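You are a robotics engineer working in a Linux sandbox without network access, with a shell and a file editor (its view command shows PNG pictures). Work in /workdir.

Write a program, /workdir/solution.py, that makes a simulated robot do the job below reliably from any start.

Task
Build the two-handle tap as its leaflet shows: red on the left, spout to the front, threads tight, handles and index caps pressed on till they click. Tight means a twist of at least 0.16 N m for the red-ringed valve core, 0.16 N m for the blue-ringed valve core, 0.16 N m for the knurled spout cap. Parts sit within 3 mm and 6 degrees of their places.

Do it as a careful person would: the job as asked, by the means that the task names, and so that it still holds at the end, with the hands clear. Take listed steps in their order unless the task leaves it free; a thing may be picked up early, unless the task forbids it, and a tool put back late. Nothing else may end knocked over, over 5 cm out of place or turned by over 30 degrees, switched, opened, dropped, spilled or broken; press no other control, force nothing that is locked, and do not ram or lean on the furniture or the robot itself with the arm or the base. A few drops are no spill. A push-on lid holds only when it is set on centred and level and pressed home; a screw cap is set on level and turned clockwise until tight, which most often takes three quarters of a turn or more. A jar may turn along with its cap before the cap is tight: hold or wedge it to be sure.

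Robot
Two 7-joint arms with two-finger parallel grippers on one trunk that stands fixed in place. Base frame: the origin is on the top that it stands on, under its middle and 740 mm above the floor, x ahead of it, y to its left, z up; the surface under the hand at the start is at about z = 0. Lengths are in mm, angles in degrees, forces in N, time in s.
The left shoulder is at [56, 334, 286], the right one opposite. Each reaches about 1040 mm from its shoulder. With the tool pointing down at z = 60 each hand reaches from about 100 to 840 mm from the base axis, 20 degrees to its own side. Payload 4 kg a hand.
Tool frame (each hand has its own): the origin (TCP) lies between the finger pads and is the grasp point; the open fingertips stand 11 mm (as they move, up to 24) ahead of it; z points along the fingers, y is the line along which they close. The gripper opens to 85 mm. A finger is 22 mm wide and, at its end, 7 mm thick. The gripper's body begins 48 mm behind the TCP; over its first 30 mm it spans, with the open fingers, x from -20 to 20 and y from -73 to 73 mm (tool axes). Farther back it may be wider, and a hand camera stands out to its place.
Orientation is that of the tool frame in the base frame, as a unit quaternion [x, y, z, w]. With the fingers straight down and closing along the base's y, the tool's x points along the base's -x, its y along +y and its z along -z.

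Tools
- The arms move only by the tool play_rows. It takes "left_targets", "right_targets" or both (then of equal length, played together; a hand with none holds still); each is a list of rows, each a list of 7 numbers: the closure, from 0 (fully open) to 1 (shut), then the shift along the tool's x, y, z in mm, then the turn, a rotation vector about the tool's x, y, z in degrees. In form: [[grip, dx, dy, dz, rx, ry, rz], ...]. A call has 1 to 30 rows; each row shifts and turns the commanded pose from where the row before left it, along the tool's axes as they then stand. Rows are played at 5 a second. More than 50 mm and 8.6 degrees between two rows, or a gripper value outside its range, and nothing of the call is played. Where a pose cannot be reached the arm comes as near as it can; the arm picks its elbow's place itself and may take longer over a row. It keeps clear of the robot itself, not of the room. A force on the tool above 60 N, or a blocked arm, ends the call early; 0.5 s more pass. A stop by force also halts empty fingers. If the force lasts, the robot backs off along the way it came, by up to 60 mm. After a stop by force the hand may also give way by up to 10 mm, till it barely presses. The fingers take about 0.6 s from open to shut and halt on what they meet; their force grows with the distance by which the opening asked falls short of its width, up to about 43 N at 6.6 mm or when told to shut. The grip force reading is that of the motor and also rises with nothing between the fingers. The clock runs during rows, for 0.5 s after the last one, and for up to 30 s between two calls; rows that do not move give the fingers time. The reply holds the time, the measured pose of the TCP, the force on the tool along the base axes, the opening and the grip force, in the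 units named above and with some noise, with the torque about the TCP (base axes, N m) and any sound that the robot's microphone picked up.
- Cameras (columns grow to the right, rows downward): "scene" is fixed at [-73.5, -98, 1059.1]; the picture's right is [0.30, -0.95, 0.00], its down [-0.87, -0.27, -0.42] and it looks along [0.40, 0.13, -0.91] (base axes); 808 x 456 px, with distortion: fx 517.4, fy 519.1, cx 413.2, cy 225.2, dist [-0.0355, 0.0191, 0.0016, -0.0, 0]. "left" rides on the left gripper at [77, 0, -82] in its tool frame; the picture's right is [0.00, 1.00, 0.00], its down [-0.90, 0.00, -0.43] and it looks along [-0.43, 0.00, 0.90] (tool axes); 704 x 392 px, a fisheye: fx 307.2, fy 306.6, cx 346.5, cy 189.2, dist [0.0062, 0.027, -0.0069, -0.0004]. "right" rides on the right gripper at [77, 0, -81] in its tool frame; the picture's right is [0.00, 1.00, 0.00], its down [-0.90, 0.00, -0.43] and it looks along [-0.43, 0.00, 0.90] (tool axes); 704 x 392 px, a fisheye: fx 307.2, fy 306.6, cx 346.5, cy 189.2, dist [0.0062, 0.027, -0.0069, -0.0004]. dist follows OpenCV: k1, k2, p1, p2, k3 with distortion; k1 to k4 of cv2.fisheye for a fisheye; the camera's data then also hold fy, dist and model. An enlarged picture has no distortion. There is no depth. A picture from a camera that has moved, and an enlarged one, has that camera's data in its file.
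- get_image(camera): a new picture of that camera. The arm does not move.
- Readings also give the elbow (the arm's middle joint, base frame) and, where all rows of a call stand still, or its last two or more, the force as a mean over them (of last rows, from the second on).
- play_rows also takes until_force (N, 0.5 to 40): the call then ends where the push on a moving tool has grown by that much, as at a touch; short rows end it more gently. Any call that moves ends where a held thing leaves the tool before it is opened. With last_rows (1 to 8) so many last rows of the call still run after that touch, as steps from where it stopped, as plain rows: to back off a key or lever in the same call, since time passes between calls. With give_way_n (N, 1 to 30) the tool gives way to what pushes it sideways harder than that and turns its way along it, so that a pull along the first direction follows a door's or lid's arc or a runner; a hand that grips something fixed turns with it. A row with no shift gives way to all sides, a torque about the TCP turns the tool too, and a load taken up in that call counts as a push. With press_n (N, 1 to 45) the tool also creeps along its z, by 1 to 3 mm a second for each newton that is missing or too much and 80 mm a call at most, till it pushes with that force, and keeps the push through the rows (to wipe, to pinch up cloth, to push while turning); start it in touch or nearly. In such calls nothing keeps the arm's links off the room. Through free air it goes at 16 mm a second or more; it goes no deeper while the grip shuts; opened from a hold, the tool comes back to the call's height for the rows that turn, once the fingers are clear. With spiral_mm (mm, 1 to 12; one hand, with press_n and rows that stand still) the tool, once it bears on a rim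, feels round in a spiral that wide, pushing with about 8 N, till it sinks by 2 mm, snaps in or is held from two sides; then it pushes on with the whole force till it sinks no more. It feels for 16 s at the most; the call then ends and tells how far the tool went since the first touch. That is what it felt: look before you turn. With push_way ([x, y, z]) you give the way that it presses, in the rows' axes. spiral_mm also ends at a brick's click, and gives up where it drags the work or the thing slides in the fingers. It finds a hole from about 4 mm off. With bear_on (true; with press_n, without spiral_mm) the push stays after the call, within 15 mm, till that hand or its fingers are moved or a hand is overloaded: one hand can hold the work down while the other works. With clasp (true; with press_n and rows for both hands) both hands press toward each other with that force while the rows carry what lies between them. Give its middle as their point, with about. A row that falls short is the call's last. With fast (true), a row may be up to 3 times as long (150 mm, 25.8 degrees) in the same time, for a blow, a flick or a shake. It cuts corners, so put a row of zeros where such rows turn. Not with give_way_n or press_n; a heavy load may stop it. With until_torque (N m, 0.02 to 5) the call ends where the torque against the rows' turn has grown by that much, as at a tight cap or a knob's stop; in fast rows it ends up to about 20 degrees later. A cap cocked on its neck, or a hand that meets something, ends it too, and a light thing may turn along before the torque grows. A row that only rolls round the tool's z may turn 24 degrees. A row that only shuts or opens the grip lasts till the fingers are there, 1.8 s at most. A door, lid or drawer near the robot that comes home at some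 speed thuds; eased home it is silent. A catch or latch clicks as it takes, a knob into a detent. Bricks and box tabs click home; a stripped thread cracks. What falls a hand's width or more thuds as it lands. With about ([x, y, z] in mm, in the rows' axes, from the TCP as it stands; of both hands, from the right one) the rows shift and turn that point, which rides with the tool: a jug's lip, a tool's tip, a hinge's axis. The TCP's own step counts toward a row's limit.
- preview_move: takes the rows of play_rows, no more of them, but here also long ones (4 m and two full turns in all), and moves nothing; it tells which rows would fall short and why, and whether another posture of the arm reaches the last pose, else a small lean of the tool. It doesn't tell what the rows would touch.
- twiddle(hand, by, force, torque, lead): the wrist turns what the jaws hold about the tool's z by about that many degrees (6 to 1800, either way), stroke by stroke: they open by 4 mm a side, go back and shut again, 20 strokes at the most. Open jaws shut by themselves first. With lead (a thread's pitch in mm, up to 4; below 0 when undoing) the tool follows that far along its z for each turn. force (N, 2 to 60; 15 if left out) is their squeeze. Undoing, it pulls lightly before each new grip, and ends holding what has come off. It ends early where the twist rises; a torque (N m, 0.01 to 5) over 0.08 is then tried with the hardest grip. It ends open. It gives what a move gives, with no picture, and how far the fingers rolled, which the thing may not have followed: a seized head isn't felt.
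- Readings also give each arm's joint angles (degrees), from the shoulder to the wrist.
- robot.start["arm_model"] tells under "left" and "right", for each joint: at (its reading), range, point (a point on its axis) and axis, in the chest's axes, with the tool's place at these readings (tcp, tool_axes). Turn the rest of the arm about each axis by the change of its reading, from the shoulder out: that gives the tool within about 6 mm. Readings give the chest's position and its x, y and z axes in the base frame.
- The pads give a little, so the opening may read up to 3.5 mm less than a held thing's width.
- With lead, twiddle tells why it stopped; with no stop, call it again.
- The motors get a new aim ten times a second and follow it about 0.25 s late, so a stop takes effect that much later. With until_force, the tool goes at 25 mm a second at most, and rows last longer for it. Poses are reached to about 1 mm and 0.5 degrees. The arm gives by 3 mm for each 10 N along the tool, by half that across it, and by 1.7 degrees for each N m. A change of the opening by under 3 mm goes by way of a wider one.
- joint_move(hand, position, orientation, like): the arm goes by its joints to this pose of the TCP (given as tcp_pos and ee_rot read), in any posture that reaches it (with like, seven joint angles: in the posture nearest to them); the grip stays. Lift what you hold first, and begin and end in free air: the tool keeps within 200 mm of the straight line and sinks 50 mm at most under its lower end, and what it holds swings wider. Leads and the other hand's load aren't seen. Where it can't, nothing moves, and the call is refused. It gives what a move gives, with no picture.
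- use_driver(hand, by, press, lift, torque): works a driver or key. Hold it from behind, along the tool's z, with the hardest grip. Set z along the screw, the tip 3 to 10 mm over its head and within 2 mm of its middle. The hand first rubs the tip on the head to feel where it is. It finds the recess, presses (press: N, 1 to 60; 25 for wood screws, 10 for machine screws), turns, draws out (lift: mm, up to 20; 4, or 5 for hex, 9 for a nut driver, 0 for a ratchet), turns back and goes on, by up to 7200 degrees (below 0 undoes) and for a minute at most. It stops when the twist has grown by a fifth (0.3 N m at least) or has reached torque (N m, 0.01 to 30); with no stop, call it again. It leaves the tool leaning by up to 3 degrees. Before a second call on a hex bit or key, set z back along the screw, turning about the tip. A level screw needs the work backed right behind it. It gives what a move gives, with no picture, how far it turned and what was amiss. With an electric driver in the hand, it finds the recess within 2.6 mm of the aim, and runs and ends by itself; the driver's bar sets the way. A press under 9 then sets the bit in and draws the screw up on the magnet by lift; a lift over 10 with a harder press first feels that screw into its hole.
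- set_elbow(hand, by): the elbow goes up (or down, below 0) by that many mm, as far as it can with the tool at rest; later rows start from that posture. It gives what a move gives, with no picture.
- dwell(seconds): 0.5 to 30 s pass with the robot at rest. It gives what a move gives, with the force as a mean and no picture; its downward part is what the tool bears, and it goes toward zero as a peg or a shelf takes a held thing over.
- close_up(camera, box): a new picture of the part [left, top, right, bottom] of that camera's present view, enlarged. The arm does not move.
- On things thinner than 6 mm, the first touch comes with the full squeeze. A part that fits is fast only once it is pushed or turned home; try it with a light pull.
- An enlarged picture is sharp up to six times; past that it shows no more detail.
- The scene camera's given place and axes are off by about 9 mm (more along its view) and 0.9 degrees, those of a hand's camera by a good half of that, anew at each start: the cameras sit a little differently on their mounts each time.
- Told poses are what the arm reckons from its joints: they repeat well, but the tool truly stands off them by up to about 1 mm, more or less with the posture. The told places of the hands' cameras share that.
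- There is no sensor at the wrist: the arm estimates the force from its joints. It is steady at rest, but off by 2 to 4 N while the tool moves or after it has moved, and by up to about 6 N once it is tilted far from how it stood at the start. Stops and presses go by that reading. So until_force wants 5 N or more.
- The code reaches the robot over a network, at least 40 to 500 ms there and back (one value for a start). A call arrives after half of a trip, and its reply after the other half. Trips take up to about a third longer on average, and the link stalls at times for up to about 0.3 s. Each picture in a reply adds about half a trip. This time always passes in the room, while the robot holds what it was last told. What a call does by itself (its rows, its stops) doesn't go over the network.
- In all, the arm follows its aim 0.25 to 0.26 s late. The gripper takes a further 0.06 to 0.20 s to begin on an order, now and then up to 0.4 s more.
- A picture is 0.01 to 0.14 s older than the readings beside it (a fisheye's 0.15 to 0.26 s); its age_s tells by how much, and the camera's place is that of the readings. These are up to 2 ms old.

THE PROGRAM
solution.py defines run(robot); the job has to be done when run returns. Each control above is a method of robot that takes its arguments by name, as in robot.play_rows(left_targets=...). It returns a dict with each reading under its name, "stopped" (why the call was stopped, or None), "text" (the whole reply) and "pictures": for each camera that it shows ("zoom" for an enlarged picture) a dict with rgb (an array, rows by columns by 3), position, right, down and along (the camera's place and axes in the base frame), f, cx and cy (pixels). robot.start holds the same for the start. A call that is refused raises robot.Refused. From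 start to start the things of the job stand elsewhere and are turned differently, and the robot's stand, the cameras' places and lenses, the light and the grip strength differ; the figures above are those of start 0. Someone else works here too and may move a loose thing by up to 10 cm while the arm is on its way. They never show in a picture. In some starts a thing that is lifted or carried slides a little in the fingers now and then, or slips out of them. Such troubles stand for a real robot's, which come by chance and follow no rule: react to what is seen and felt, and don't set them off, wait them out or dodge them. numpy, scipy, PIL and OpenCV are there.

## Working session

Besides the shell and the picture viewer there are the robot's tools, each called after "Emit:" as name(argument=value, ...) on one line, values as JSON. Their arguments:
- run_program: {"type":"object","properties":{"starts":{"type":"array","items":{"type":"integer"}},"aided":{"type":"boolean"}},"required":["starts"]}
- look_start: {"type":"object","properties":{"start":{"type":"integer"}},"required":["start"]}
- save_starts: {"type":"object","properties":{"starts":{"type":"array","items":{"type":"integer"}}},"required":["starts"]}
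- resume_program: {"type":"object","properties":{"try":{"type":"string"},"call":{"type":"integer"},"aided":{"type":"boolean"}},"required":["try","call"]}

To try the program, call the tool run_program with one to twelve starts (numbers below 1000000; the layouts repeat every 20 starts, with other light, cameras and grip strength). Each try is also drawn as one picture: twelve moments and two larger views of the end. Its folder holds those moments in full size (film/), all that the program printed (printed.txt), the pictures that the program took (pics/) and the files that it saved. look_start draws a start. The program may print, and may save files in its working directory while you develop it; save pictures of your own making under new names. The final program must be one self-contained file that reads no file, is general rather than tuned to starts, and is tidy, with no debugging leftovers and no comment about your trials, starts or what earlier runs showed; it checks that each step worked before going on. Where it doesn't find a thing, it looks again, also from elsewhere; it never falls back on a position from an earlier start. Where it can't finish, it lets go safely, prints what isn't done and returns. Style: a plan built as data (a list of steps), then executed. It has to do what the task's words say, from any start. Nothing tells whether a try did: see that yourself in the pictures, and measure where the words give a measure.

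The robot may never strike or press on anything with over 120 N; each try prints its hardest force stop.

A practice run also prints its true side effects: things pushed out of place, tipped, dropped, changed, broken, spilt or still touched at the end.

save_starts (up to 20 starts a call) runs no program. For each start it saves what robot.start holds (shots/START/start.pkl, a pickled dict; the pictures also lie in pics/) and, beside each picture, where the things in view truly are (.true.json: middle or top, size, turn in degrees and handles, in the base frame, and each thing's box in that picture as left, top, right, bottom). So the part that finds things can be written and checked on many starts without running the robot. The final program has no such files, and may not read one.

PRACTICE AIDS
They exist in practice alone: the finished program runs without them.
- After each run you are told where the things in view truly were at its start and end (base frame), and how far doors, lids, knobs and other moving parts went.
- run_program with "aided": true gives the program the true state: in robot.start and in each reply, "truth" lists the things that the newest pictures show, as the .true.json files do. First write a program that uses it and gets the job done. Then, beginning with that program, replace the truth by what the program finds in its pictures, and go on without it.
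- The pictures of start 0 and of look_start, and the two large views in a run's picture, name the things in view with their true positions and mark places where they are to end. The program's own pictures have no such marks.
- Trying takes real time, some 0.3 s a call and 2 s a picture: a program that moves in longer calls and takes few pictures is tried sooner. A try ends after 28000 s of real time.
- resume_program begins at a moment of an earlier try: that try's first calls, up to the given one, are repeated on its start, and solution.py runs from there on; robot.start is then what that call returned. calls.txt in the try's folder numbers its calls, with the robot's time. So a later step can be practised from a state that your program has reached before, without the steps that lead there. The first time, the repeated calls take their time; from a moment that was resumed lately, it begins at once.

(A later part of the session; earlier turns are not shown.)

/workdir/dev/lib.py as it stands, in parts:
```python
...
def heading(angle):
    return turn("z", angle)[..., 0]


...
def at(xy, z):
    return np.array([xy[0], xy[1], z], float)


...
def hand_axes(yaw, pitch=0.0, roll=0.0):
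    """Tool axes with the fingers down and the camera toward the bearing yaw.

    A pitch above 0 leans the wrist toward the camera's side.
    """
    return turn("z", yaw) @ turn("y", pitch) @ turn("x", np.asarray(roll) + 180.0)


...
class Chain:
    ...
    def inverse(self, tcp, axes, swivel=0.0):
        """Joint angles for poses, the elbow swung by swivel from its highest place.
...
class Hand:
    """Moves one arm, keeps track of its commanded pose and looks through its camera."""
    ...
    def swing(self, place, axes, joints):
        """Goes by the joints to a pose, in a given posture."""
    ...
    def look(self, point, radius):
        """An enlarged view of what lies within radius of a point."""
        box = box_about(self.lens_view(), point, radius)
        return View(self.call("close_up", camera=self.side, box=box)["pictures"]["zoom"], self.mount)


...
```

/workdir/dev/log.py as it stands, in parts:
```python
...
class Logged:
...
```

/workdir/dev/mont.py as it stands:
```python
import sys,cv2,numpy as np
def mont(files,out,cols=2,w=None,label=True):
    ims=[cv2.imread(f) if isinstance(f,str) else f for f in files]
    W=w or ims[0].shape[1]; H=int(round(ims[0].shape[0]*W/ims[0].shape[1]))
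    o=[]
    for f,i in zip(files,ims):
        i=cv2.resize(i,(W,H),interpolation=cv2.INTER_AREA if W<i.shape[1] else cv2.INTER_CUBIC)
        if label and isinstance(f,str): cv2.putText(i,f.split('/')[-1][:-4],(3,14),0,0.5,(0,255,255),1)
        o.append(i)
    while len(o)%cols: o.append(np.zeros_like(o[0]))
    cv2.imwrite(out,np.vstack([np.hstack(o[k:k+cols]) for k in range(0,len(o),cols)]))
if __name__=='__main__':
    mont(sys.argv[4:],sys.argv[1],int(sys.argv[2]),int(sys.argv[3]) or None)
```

```bash
cd /workdir && cat src/50_kin.py src/55_clear.py src/60_hand.py; cat dev/build.sh dev/log.py dev/util.py dev/t_survey.py
```

```text
# ---------------------------------------------------------------- the arm's joints

class Chain:
    """A 7-joint arm as shoulder, elbow and wrist, taken from the robot's arm model."""

    def __init__(self, model, chest):
        points = np.array([*model["point"], model["tcp"]], float) + chest
        axes = np.array([*model["axis"], *model["tool_axes"]], float)
        for i, reading in enumerate(model["at"]):
            back = spin(-reading * unit(axes[i]))
            points[i + 1:] = (points[i + 1:] - points[i]) @ back.T + points[i]
            axes[i + 1:] = axes[i + 1:] @ back.T
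        self.signs = np.sign(axes[:7].sum(axis=1))
        self.tool = np.round(axes[7:].T)
        self.shoulder = at(points[0], points[1, 2])
        self.upper, self.fore, self.hand = np.diff(points[[1, 3, 5, 7], 2])
        self.limits = np.array(model["range"], float)

    def forward(self, joints):
        """Elbow, wrist, TCP and tool axes for rows of joint angles."""
        q = np.moveaxis(np.asarray(joints) * self.signs, -1, 0)
        axes = turn("z", q[0]) @ turn("y", q[1])
        elbow = self.shoulder + self.upper * axes[..., 2]
        axes = axes @ turn("z", q[2]) @ turn("y", q[3])
        wrist = elbow + self.fore * axes[..., 2]
        axes = axes @ turn("z", q[4]) @ turn("y", q[5]) @ turn("z", q[6]) @ self.tool
        return elbow, wrist, wrist + self.hand * axes[..., 2], axes

    def inverse(self, tcp, axes, swivel=0.0):
        """Joint angles for poses, the elbow swung by swivel from its highest place.

        Also gives how many degrees the joints stay from their ends (below 0: out of reach).
        """
        span = tcp - self.hand * axes[..., 2] - self.shoulder
        length = np.linalg.norm(span, axis=-1)
        along = unit(span)
        side = unit(np.cross(UP, along))
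        swing = np.radians(np.asarray(swivel, float))[..., None]
        out = np.cross(along, side) * np.cos(swing) + side * np.sin(swing)
        foot = (length ** 2 + self.upper ** 2 - self.fore ** 2) / (2 * length)
        rise = np.sqrt(np.maximum(self.upper ** 2 - foot ** 2, 0))
        elbow = along * foot[..., None] + out * rise[..., None]

        def aim(frame, v, near):
            v = np.einsum("...ji,...j->...i", frame, v)
            about = bearing(v)
            bend = np.degrees(np.arctan2(np.hypot(v[..., 0], v[..., 1]), v[..., 2]))
            flip = np.abs(wrap(about - near)) > 120
            about, bend = np.where(flip, wrap(about + 180), about), np.where(flip, -bend, bend)
            return about, bend, frame @ turn("z", about) @ turn("y", bend)

        q1, q2, frame = aim(np.eye(3), elbow, bearing(span))
        q3, q4, frame = aim(frame, span - elbow, 0)
        q5, q6, frame = aim(frame, axes[..., 2], 0)
        q7 = bearing(np.einsum("...ji,...j->...i", frame, (axes @ self.tool.T)[..., 0]))
        joints = np.stack(np.broadcast_arrays(q1, q2, q3, q4, q5, q6, q7), -1) * self.signs
        spare = np.minimum(joints - self.limits[:, 0], self.limits[:, 1] - joints).min(axis=-1)
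        return joints, np.minimum(spare, (self.upper + self.fore - length) / 2)


# ---------------------------------------------------------------- keeping clear

def tip_reach(opening):
    """How far the fingertips stand ahead of the TCP."""
    return float(np.interp(opening, (0, 10, 30, 47, 65, 85), (24, 24.3, 23.6, 21.6, 17.8, 11.1)))


def hand_balls(opening):
    """Balls (x, y, z, radius) that fill the hand, in the tool's frame."""
    y, tip = opening / 2, tip_reach(opening)
    finger = [(x, y + 3.5, tip - 4, 4.2) for x in (-7.5, 0, 7.5)]
    finger += [(x, y + 7, tip - back, 7.5) for x in (-4.5, 4.5) for back in (12, 23, 34)]
    finger += [(0, y + 9, tip - 49, 16)]
    finger += [tuple(b) for b in np.linspace((0, y + 23, tip - 51, 13), (0, 59, -78, 16), 3)]
    body = [(0, side, -68, 23) for side in (-20, 20)] + [(-41, 0, -90, 17), (-41, 0, -110, 17)]
    body += [(0, 0, z, 43) for z in (-120, -155, -190, -225, -260)] + [(0, 0, -310, 66)]
    body += [(80, 0, -96, 24)] + [(52, side, -152, 25) for side in (-27, 0, 27)]
    return np.array(finger + [(x, -y, z, r) for x, y, z, r in finger] + body, float)


def part_balls(kind):
    """Balls that fill a part, about its foot, with its yaw along x."""
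    shape = kind.shape
    balls = [(*(shape.radius - 6) * heading(a)[:2], z, 6)
             for a in range(0, 360, 60) for z in (6, max(6, shape.height - 6))]
    if kind is SPOUT:
        balls += [(x, 0, z, 12) for x, z in SPOUT_TUBE]
    if shape is HANDLE:
        balls += [(*23 * heading(a)[:2], 15, 7) for a in range(0, 360, 90)]
    return np.array(balls, float)


def moved(balls, place, axes):
    """Balls given in a frame, for one or many poses of that frame."""
    centres = np.asarray(place)[..., None, :] + balls[:, :3] @ np.swapaxes(axes, -1, -2)
    return np.concatenate([centres, np.broadcast_to(balls[:, 3:], centres.shape[:-1] + (1,))], -1)


def link_balls(start, end, shares, radius):
    """Balls along a link, for one or many of its poses."""
    shares = np.array(shares)[:, None]
    centres = start[..., None, :] * (1 - shares) + end[..., None, :] * shares
    return np.concatenate([centres, np.full(centres.shape[:-1] + (1,), float(radius))], -1)


def block(xy, bottom, top, rounding, half=(0, 0), yaw=0.0):
    """An upright box with rounded sides; with no half sizes, a cylinder."""
    return (xy[0], xy[1], (bottom + top) / 2, *half, (top - bottom) / 2, rounding, yaw)


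def ball_blocks(balls):
    return [block(b, b[2] - b[3], b[2] + b[3], b[3]) for b in balls]


def part_blocks(part):
    shape, foot = part.kind.shape, part.foot
    blocks = [block(foot, foot[2], foot[2] + shape.height, shape.radius)]
    if shape is CORE:
        blocks = [block(foot, foot[2], foot[2] + z, r) for r, z in ((15.5, 24), (8, 31), (4, 45))]
    return blocks + ball_blocks(moved(part_balls(part.kind)[12:], foot, turn("z", part.yaw)))


def board_blocks(board):
    blocks = [block(board.middle, 0, BOARD_TOP, 1, (50, 125), board.yaw),
              block(board.middle, 0, 7, 1, (13, 145), board.yaw),
              block(board.middle, 0, 43, 20, (11, 85), board.yaw)]
    blocks += [block(board.middle, 0, z, r) for r, z in ((17, 52), (10, 104.5), (6, POST.height))]
    return blocks + [block(board.place(s), 0, CUP.height, CUP.radius) for s in (HOT, COLD)]


TRUNK_BLOCKS = [block((0, 0), 0, 42, 51), block((0, 0), 0, 68, 44), block((0, 0), 0, 100, 32),
                block((-22, 0), 95, 125, 2, (86, 25))]
TRUNK_BLOCKS += [block((24 - 0.21 * z, 0), z - 30, z + 30, 24) for z in range(150, 800, 60)]


def gaps_to_blocks(balls, blocks):
    """The least gap between each set of balls and the blocks."""
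    flat = balls.reshape(-1, 4)
    gaps = np.full(len(flat), 100.0)
    for x, y, z, half_x, half_y, half_z, rounding, yaw in blocks:
        reach = np.hypot(half_x, half_y) + rounding + 30 + flat[:, 3]
        near = np.flatnonzero((abs(flat[:, 0] - x) < reach) & (abs(flat[:, 1] - y) < reach))
        out = np.abs((flat[near, :3] - (x, y, z)) @ turn("z", yaw)) - (half_x, half_y, half_z)
        side = np.linalg.norm(np.maximum(out[:, :2], 0), axis=1) - rounding
        gap = (np.hypot(np.maximum(side, 0), np.maximum(out[:, 2], 0))
               + np.minimum(np.maximum(side, out[:, 2]), 0))
        gaps[near] = np.minimum(gaps[near], gap - flat[near, 3])
    return np.minimum(gaps.reshape(balls.shape[:-1]).min(axis=-1), 30)


def gaps_to_room(balls, room):
    """The least gap between each set of balls and the walls or the leaning leaflet."""
    local = (balls[..., :3] - room.leaflet) @ turn("z", room.leaflet_yaw)
    sheet = np.maximum(0.485 * local[..., 2] - 0.874 * local[..., 0],
                       np.maximum(abs(local[..., 1]) - 211, local[..., 2] - 267))
    walls = (room.high - balls[..., :2]).min(axis=-1)
    return (np.minimum(sheet - 3, walls - 2) - balls[..., 3]).min(axis=-1)


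# ---------------------------------------------------------------- one arm with its hand

class Hand:
    """Moves one arm, keeps track of its commanded pose and looks through its camera."""

    def __init__(self, robot, side):
        start = robot.start
        self.robot, self.side = robot, side
        self.chain = Chain(start["arm_model"][side], start["chest position"])
        self.mount = np.zeros(6)
        self.board = None
        self.load = None
        self.heard = ""
        self.take(start)
        self.aim_here()
        self.gap = min(self.opening, 85.0)
        self.lens = start["pictures"][side]
        camera = View(self.lens)
        self.camera_place = (camera.origin - self.place) @ self.axes
        self.camera_axes = self.axes.T @ camera.axes

    def take(self, reply):
        self.place = np.array(reply[f"{self.side}_tcp_pos"], float)
        self.axes = Rotation.from_quat(reply[f"{self.side}_ee_rot"]).as_matrix()
        self.joints = np.array(reply[f"{self.side}_joint angles"], float)
        self.force = np.array(reply[f"{self.side}_contact_force"], float)
        self.opening = reply[f"{self.side}_opening"]
        self.heard += reply["text"]
        return reply

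    def aim_here(self):
        self.aim, self.aim_axes = self.place.copy(), self.axes.copy()

    def call(self, control, **arguments):
        try:
            return getattr(self.robot, control)(**arguments)
        except self.robot.Refused as refusal:
            raise Trouble(f"{control} was refused: {refusal}") from None

    def play(self, steps, **options):
        """Plays rows (shift and turn) with the present grip; gives why they stopped, if they did."""
        rows = [[1 - self.gap / 85, *map(float, step)] for step in steps]
        reply = self.take(self.call("play_rows", **{f"{self.side}_targets": rows}, **options))
        for step in np.array(steps, float):
            self.aim = self.aim + self.aim_axes @ step[:3]
            self.aim_axes = self.aim_axes @ spin(step[3:])
        stopped = reply["stopped"]
        if stopped and "row's line" in stopped:
            line = unit(self.aim_axes @ np.array(steps[-1][:3], float))
            self.aim = self.aim + line * ((self.place - self.aim) @ line)
        elif stopped or "press_n" in options or np.linalg.norm(self.aim - self.place) > 4:
            self.aim_here()
        return stopped

    def slide(self, place, axes=None, pace=20.0, **options):
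        """Goes along a straight line, pace mm a row; gives why it stopped, if it did."""
        axes = self.aim_axes if axes is None else axes
        way = place - self.aim
        twist = Rotation.from_matrix(self.aim_axes.T @ axes).as_rotvec(degrees=True)
        count = int(np.ceil(max(np.linalg.norm(way) / pace, np.linalg.norm(twist) / 6, 1)))
        steps = [[*(way / count) @ self.aim_axes @ spin(twist * k / count), *twist / count]
                 for k in range(count)]
        for first in range(0, count, 30):
            stopped = self.play(steps[first:first + 30], **options)
            if stopped:
                return stopped
        return None

    def go(self, place, axes=None, pace=20.0, **options):
        """Like slide, but anything short of arriving is a trouble."""
        stopped = self.slide(place, axes, pace, **options)
        if stopped or np.linalg.norm(self.place - place) > 4:
            raise Trouble(f"the {self.side} hand did not arrive: {stopped or 'out of reach'}")

    def swing(self, place, axes, joints):
        """Goes by the joints to a pose, in a given posture."""
        reply = self.take(self.call(
            "joint_move", hand=self.side, position=place.tolist(), like=joints.tolist(),
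            orientation=Rotation.from_matrix(axes).as_quat().tolist()))
        self.aim, self.aim_axes = place.copy(), axes.copy()
        if reply["stopped"]:
            self.aim_here()
            raise Trouble(f"the {self.side} hand did not arrive: {reply['stopped']}")

    def set_gap(self, gap):
        self.gap = float(np.clip(gap, 0, 85))
        return self.play([np.zeros(6)])

    def lens_view(self):
        """The camera where it now stands, with no new picture."""
        right, down, along = (self.axes @ self.camera_axes).T
        return View({**self.lens, "position": self.place + self.axes @ self.camera_place,
                     "right": right, "down": down, "along": along}, self.mount)

    def look(self, point, radius):
        """An enlarged view of what lies within radius of a point."""
        box = box_about(self.lens_view(), point, radius)
        return View(self.call("close_up", camera=self.side, box=box)["pictures"]["zoom"], self.mount)


def box_about(view, point, radius):
    """A square of the view's picture that holds what lies within radius of a point."""
    if not view.shows(point):
        raise Trouble("the camera does not see that place")
    half = np.clip(view.focal[0] * np.arctan(radius / np.linalg.norm(point - view.origin)),
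                   40, view.size.min() / 2)
    middle = np.clip(view.project(point), half, view.size - half)
    return [int(v) for v in (*(middle - half), *(middle + half))]


#!/bin/bash
# build.sh [dev script]  -> solution.py ; always dev/lib.py
cd /workdir; cat src/*.py > dev/lib.py
if [ "$1" = "lib" ]; then exit 0; fi
cat src/*.py $@ > solution.py
import time, re
LOG=open('log.txt','w')
np.set_printoptions(suppress=True,linewidth=200,precision=2)
def log(*a):
    print(*a,file=LOG,flush=True)
class Logged:
    def __init__(s,robot):
        s.r=robot;s.start=robot.start;s.Refused=robot.Refused;s.n=0;s.truth=robot.start.get('truth')
    def __getattr__(s,name):
        def f(**k):
            s.n+=1
            h=k.get('hand') or ('left' if 'left_targets' in k else 'right')
            d={a:(f'{len(b)}x{np.round(b[-1],2).tolist()}' if a.endswith('targets') else (np.round(b,1).tolist() if isinstance(b,(list,float)) and a!='torque' else b)) for a,b in k.items() if a not in('orientation','hand')}
            try: r=getattr(s.r,name)(**k)
            except s.Refused as e: s.n-=1;log('  #',name,h,d,'REFUSED',e);raise
            s.truth=r.get('truth')
            extra=[l for l in r['text'].split('\n') if not re.match(r'(left|right)(_| joints)|chest|t:|.*times; it has|taken',l)]
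            st=f"t{r['t']} p{r[h+'_tcp_pos']} F{r[h+'_contact_force']} Tz{r[h+'_wrist_torque'][2]} o{r[h+'_opening']} g{r[h+'_finger_force']} q{np.round(r[h+'_joint angles']).astype(int).tolist()}" if 't' in r and h+'_tcp_pos' in r else ''
            log('  #%d'%s.n,name,h if st else '',*[f'{a}={b}' for a,b in d.items()],'->',st,*extra)
            return r
        return f
import sys,json,glob,pickle,os
sys.path.insert(0,'/workdir/dev')
from lib import *
from mont import mont
np.set_printoptions(suppress=True,linewidth=200,precision=2)
def load(f,mount=None):
    f=f[:-4] if f.endswith('.png') else f
    d=json.load(open(f+'.json'));d['rgb']=cv2.imread(f+'.png')[...,::-1]
    return View(d,mount)
def truth(s):
    seen={}
    for k in (s%20,s%20+20):
      for c in ['scene','left','right']:
        for t in json.load(open(f'/workdir/shots/{k}/pics/000_{c}.true.json'))['things']:
            if not any(n==t['name'] and np.hypot(c[0]-t['centre'][0],c[1]-t['centre'][1])<5 for n,c in seen):
                seen[(t['name'],tuple(t['centre']))]=t
    return list(seen.values())
def ortho(v,z=0,x=(800,-200),y=(650,-650),res=2):
    X,Y=np.meshgrid(np.arange(x[0],x[1],-res),np.arange(y[0],y[1],-res),indexing='ij')
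    return sample(v.rgb,v.project(np.stack([X,Y,X*0+z],-1)))[...,::-1].copy()
def run(robot):
    robot=Logged(robot)
    H=[Hand(robot,s) for s in('left','right')]
    def rest(h):
        sg=np.sign(h.chain.shoulder[1])
        q=np.array([-sg*12,8,0,38,0,104,0])*h.chain.signs
        _,_,p,R=h.chain.forward(q);h.swing(p,R,q)
    for h in H: rest(h)
    V=[]
    for h in H:
        sg=np.sign(h.chain.shoulder[1])
        for x in(120,500):
            V.append(h.look(np.array([x,sg*300,0.]),300))
    V.append(H[1].look(np.array([300,0,0.]),260))
    t=time.process_time()
    sc,b=max((spot_board(v) for v in V),key=lambda x:x[0]);log(sc,b,time.process_time()-t)
    log(spot_room(V),time.process_time()-t)
    for h in H:
        az=bearing(b.middle-h.chain.shoulder)
        for yaw,z in((0,260),(-120,165),(-40,165),(40,165),(120,165)):
            p=b.place(0,z);R=hand_axes(az+yaw)
            h.swing(p,R,h.chain.inverse(p,R)[0])
            h.look(b.place(0,75),105)
        rest(h)
```

View /workdir/start0/pics/000_scene.png

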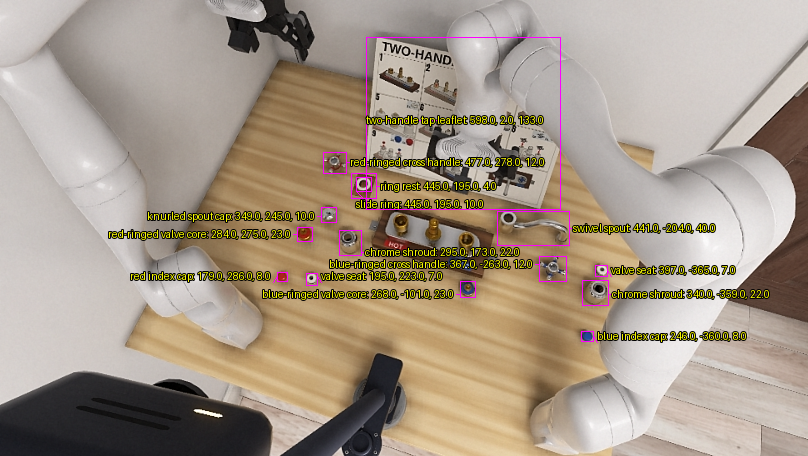

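```bash
cd /workdir && ls runs/007_start0/pics runs/009_start0/pics runs/008_start0/pics runs/006_start19/pics | tr '\n' ' '; python dev/mont.py dev/a.png 5 340 runs/009_start0/pics/*zoom.png; cat runs/009_start0/log.txt | cut -c1-260 | head -40
```

```text
runs/006_start19/pics: 000_left.json 000_left.png 000_right.json 000_right.png 000_scene.json 000_scene.png 005_scene.json 005_scene.png 006_left.json 006_left.png 007_right.json 007_right.png 008_zoom.json 008_zoom.png 009_zoom.json 009_zoom.png 010_zoom.json 010_zoom.png 011_zoom.json 011_zoom.png 012_zoom.json 012_zoom.png 013_zoom.json 013_zoom.png 014_zoom.json 014_zoom.png 015_zoom.json 015_zoom.png 016_zoom.json 016_zoom.png 017_zoom.json 017_zoom.png 019_zoom.json 019_zoom.png 020_zoom.json 020_zoom.png  runs/007_start0/pics: 000_left.json 000_left.png 000_right.json 000_right.png 000_scene.json 000_scene.png 005_left.json 005_left.png 006_zoom.json 006_zoom.png 007_zoom.json 007_zoom.png 008_right.json 008_right.png 009_zoom.json 009_zoom.png 010_zoom.json 010_zoom.png  runs/008_start0/pics: 000_left.json 000_left.png 000_right.json 000_right.png 000_scene.json 000_scene.png 005_zoom.json 005_zoom.png 008_zoom.json 008_zoom.png 010_zoom.json 010_zoom.png 015_right.json 015_right.png 018_zoom.json 018_zoom.png 019_zoom.json 019_zoom.png 022_zoom.json 022_zoom.png 023_zoom.json 023_zoom.png 026_zoom.json 026_zoom.png 027_zoom.json 027_zoom.png 030_zoom.json 030_zoom.png  runs/009_start0/pics: 000_left.json 000_left.png 000_right.json 000_right.png 000_scene.json 000_scene.png 005_zoom.json 005_zoom.png 006_zoom.json 006_zoom.png 007_zoom.json 007_zoom.png 008_zoom.json 008_zoom.png 009_zoom.json 009_zoom.png 012_zoom.json 012_zoom.png 015_zoom.json 015_zoom.png 018_zoom.json 018_zoom.png 021_zoom.json 021_zoom.png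 024_zoom.json 024_zoom.png 028_zoom.json 028_zoom.png 031_zoom.json 031_zoom.png 034_zoom.json 034_zoom.png 037_zoom.json 037_zoom.png 040_zoom.json 040_zoom.png   #1 joint_move left position=[489.8, 238.6, 652.8] like=[12.0, 8.0, 0.0, 38.0, 0.0, 104.0, 0.0] -> t8.7 p[490.3, 238.5, 652.4] F[-1.3, 0.2, -3.2] Tz0.07 o85.1 g0.1 q[9, 8, -5, 38, 2, 104, -1]
  #2 joint_move right position=[489.9, -238.6, 652.9] like=[12.0, 8.0, -0.0, 38.0, -0.0, 104.0, -0.0] -> t16.6 p[489.7, -238.4, 653.1] F[1.0, 1.2, 0.2] Tz-0.02 o85.1 g0.1 q[13, 8, 2, 38, -1, 104, 0]
  #3 close_up  camera=left box=[251, 185, 457, 392] -> 
  #4 close_up  camera=left box=[208, 108, 438, 338] -> 
  #5 close_up  camera=right box=[236, 185, 442, 392] -> 
  #6 close_up  camera=right box=[256, 110, 486, 339] -> 
  #7 close_up  camera=right box=[147, 180, 335, 367] -> 
0.0020362481009215117 Board(middle=array([357.,   6.,   0.]), yaw=12.0) 1.424749556
Room(low=array([ -32., -446.]), high=array([750., 536.]), leaflet=array([510.,  -2.,   0.]), leaflet_yaw=1) 2.857827827
  #8 joint_move left position=[357.0, 6.0, 260.0] like=[47.5, 20.2, -0.0, 90.5, -0.0, 69.3, 0.0] -> t25.6 p[357.0, 6.5, 259.8] F[-0.2, -2.0, -1.3] Tz0.07 o85.1 g0.0 q[46, 20, -2, 90, 1, 69, 0]
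  #9 close_up  camera=left box=[237, 25, 459, 248] -> 
  #10 joint_move left position=[357.0, 6.0, 165.0] like=[47.5, 26.5, 0.0, 100.3, 0.0, 53.3, 120.0] -> t33.2 p[357.1, 6.4, 165.2] F[0.0, -0.7, -0.4] Tz-0.1 o85.1 g0.1 q[46, 26, -2, 100, 2, 53, 119]
  #11 close_up  camera=left box=[191, 22, 504, 335] -> 
  #12 joint_move left position=[357.0, 6.0, 165.0] like=[47.5, 26.5, 0.0, 100.3, -0.0, 53.3, 40.0] -> t38.8 p[356.5, 5.9, 164.8] F[0.2, -1.3, -2.6] Tz-0.03 o85.1 g0.1 q[46, 27, -1, 100, 1, 54, 39]
  #13 close_up  camera=left box=[191, 23, 504, 336] -> 
  #14 joint_move left position=[357.0, 6.0, 165.0] like=[47.5, 26.5, -0.0, 100.3, -0.0, 53.3, -40.0] -> t44.4 p[356.9, 6.1, 165.2] F[0.0, -0.9, -2.0] Tz-0.03 o85.1 g0.1 q[48, 26, 0, 100, 0, 53, -39]
  #15 close_up  camera=left box=[192, 23, 504, 335] -> 
  #16 joint_move left position=[357.0, 6.0, 165.0] like=[47.5, 26.5, 0.0, 100.3, 0.0, 53.3, -120.0] -> t50.0 p[356.8, 6.4, 164.7] F[-1.7, -0.1, -3.2] Tz0.26 o85.1 g0.2 q[48, 26, 1, 100, -1, 53, -119]
  #17 close_up  camera=left box=[193, 24, 505, 336] -> 
  #18 joint_move left position=[489.8, 238.6, 652.8] like=[12.0, 8.0, 0.0, 38.0, 0.0, 104.0, 0.0] -> t57.5 p[490.0, 238.5, 653.4] F[-0.7, -1.4, -2.2] Tz0.15 o85.1 g0.0 q[11, 8, -2, 38, 0, 104, 0]
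  #19 joint_move right position=[357.0, 6.0, 260.0] like=[48.5, 21.4, -0.0, 88.8, 0.0, 69.9, -0.0] -> t60.8 p[356.5, 6.5, 260.3] F[0.5, 2.6, 0.3] Tz-0.13 o85.1 g0.0 q[48, 21, -1, 89, 0, 70, -1]
  #20 close_up  camera=right box=[235, 26, 458, 248] -> 
  #21 joint_move right position=[357.0, 6.0, 165.0] like=[48.5, 27.5, -0.0, 98.5, -0.0, 54.0, -120.0] -> t68.4 p[357.1, 5.9, 164.6] F[0.2, 1.6, 0.0] Tz-0.15 o85.1 g0.1 q[49, 28, 1, 98, -1, 54, -119]
  #22 close_up  camera=right box=[188, 23, 502, 337] -> 
  #23 joint_move right position=[357.0, 6.0, 165.0] like=[48.5, 27.5, -0.0, 98.5, 0.0, 54.0, -40.0] -> t74.1 p[356.9, 6.0, 164.7] F[-1.4, 2.1, 0.7] Tz-0.18 o85.1 g0.1 q[47, 28, -2, 98, 1, 54, -41]
  #24 close_up  camera=right box=[188, 22, 502, 337] -> 
  #25 joint_move right position=[357.0, 6.0, 165.0] like=[48.5, 27.5, 0.0, 98.5, 0.0, 54.0, 40.0] -> t79.7 p[356.9, 6.0, 164.8] F[-0.2, 1.9, 0.3] Tz-0.11 o85.1 g0.1 q[47, 28, -2, 99, 2, 54, 39]
  #26 close_up  camera=right box=[188, 23, 502, 337] -> 
  #27 joint_move right position=[357.0, 6.0, 165.0] like=[48.5, 27.5, -0.0, 98.5, -0.0, 54.0, 120.0] -> t85.3 p[357.0, 6.0, 165.5] F[0.0, 1.1, -1.0] Tz-0.11 o85.1 g0.1 q[46, 27, -3, 99, 2, 54, 118]
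  #28 close_up  camera=right box=[188, 23, 501, 336] -> 
  #29 joint_move right position=[489.9, -238.6, 652.9] like=[12.0, 8.0, -0.0, 38.0, -0.0, 104.0, -0.0] -> t92.8 p[490.0, -238.6, 652.7] F[1.9, 0.1, 0.9] Tz0.09 o85.1 g0.0 q[15, 8, 5, 38, -2, 104, 1]
```

View /workdir/dev/a.png

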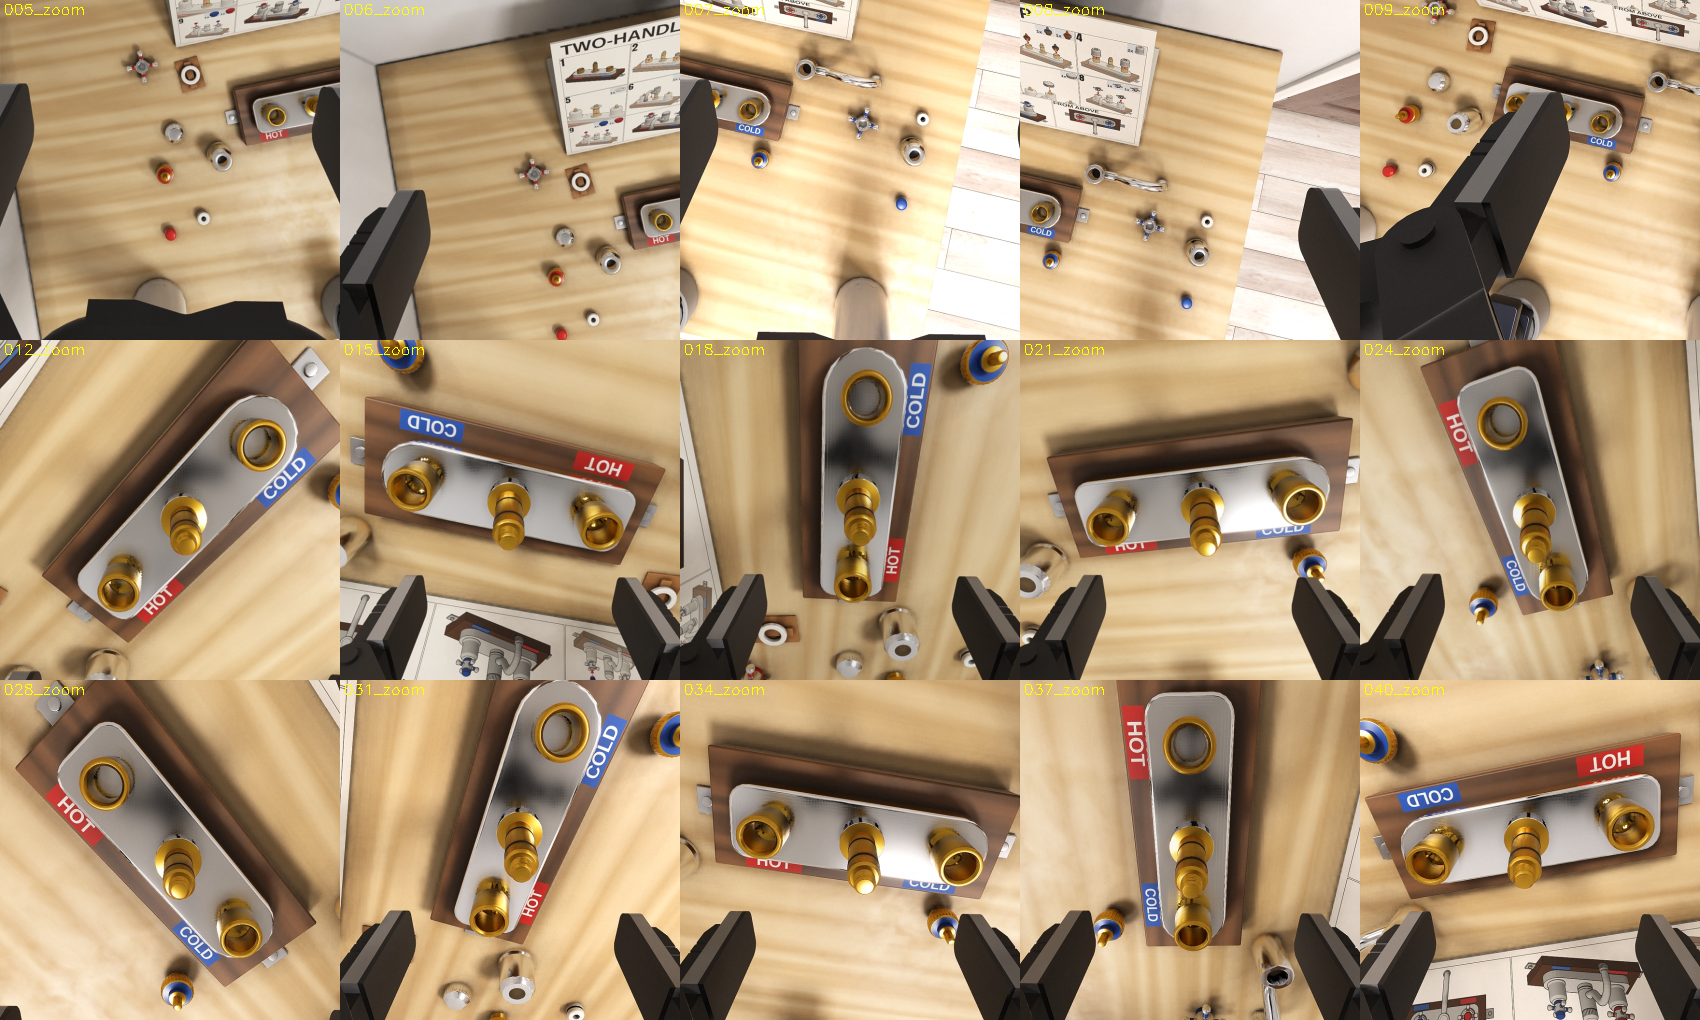

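```bash
cd /workdir && python dev/mont.py dev/a.png 3 560 runs/007_start0/pics/00[5-9]*.png runs/007_start0/pics/010*.png
```

```text
(no output)
```

View /workdir/dev/a.png

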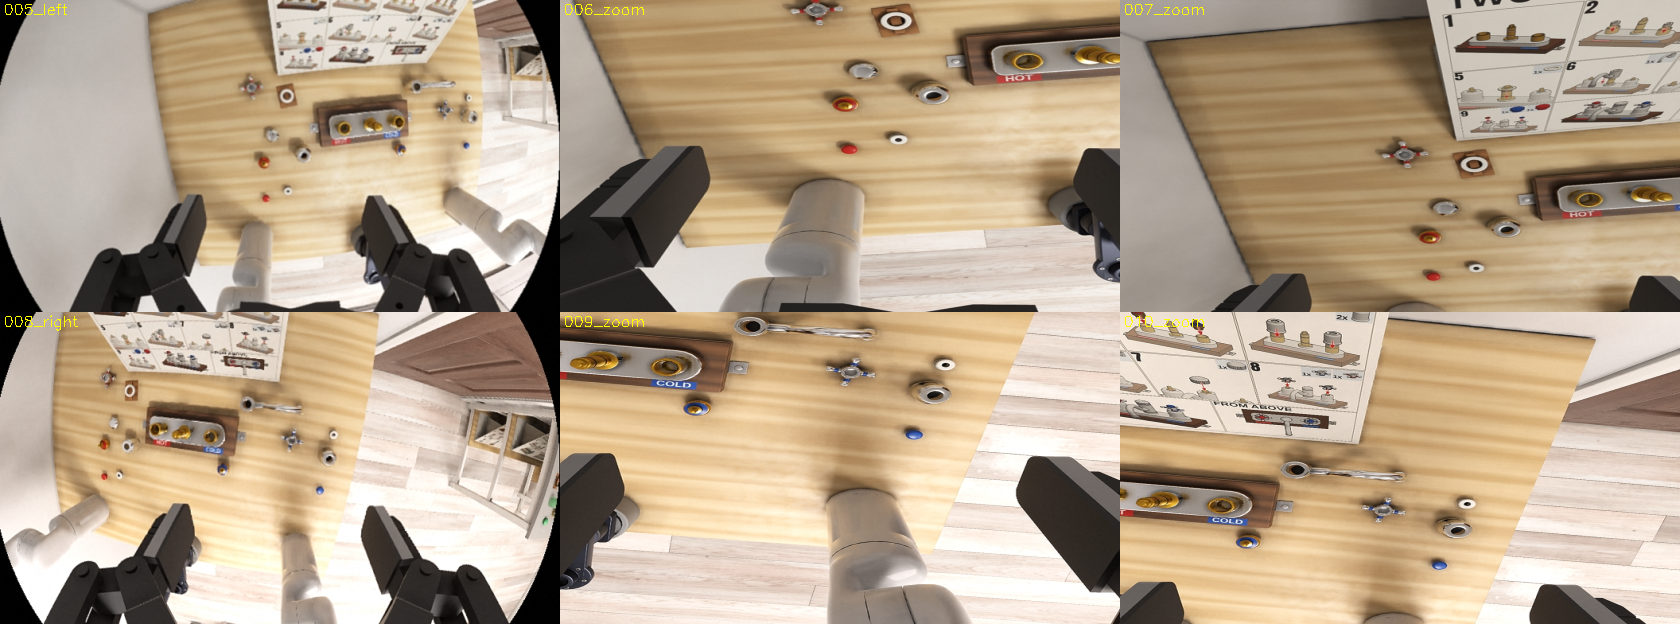

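```bash
cd /workdir && cat > dev/t_survey.py <<'EOF'
def run(robot):
    robot=Logged(robot)
    H=[Hand(robot,s) for s in('left','right')]
    for pitch,spots in((-15,((480,390),(380,70))),(6,((140,390),(90,130)))):
        for h in H:
            sg=np.sign(h.chain.shoulder[1])
            p=at(h.chain.shoulder+350*heading(-sg*16),520);R=hand_axes(-sg*8,pitch)
            h.swing(p,R,h.chain.inverse(p,R)[0])
        for h in H:
            sg=np.sign(h.chain.shoulder[1])
            for x,y in spots: h.look(np.array([x,sg*y,0.]),245)
EOF
dev/build.sh dev/log.py dev/t_survey.py
```

```text
(no output)
```

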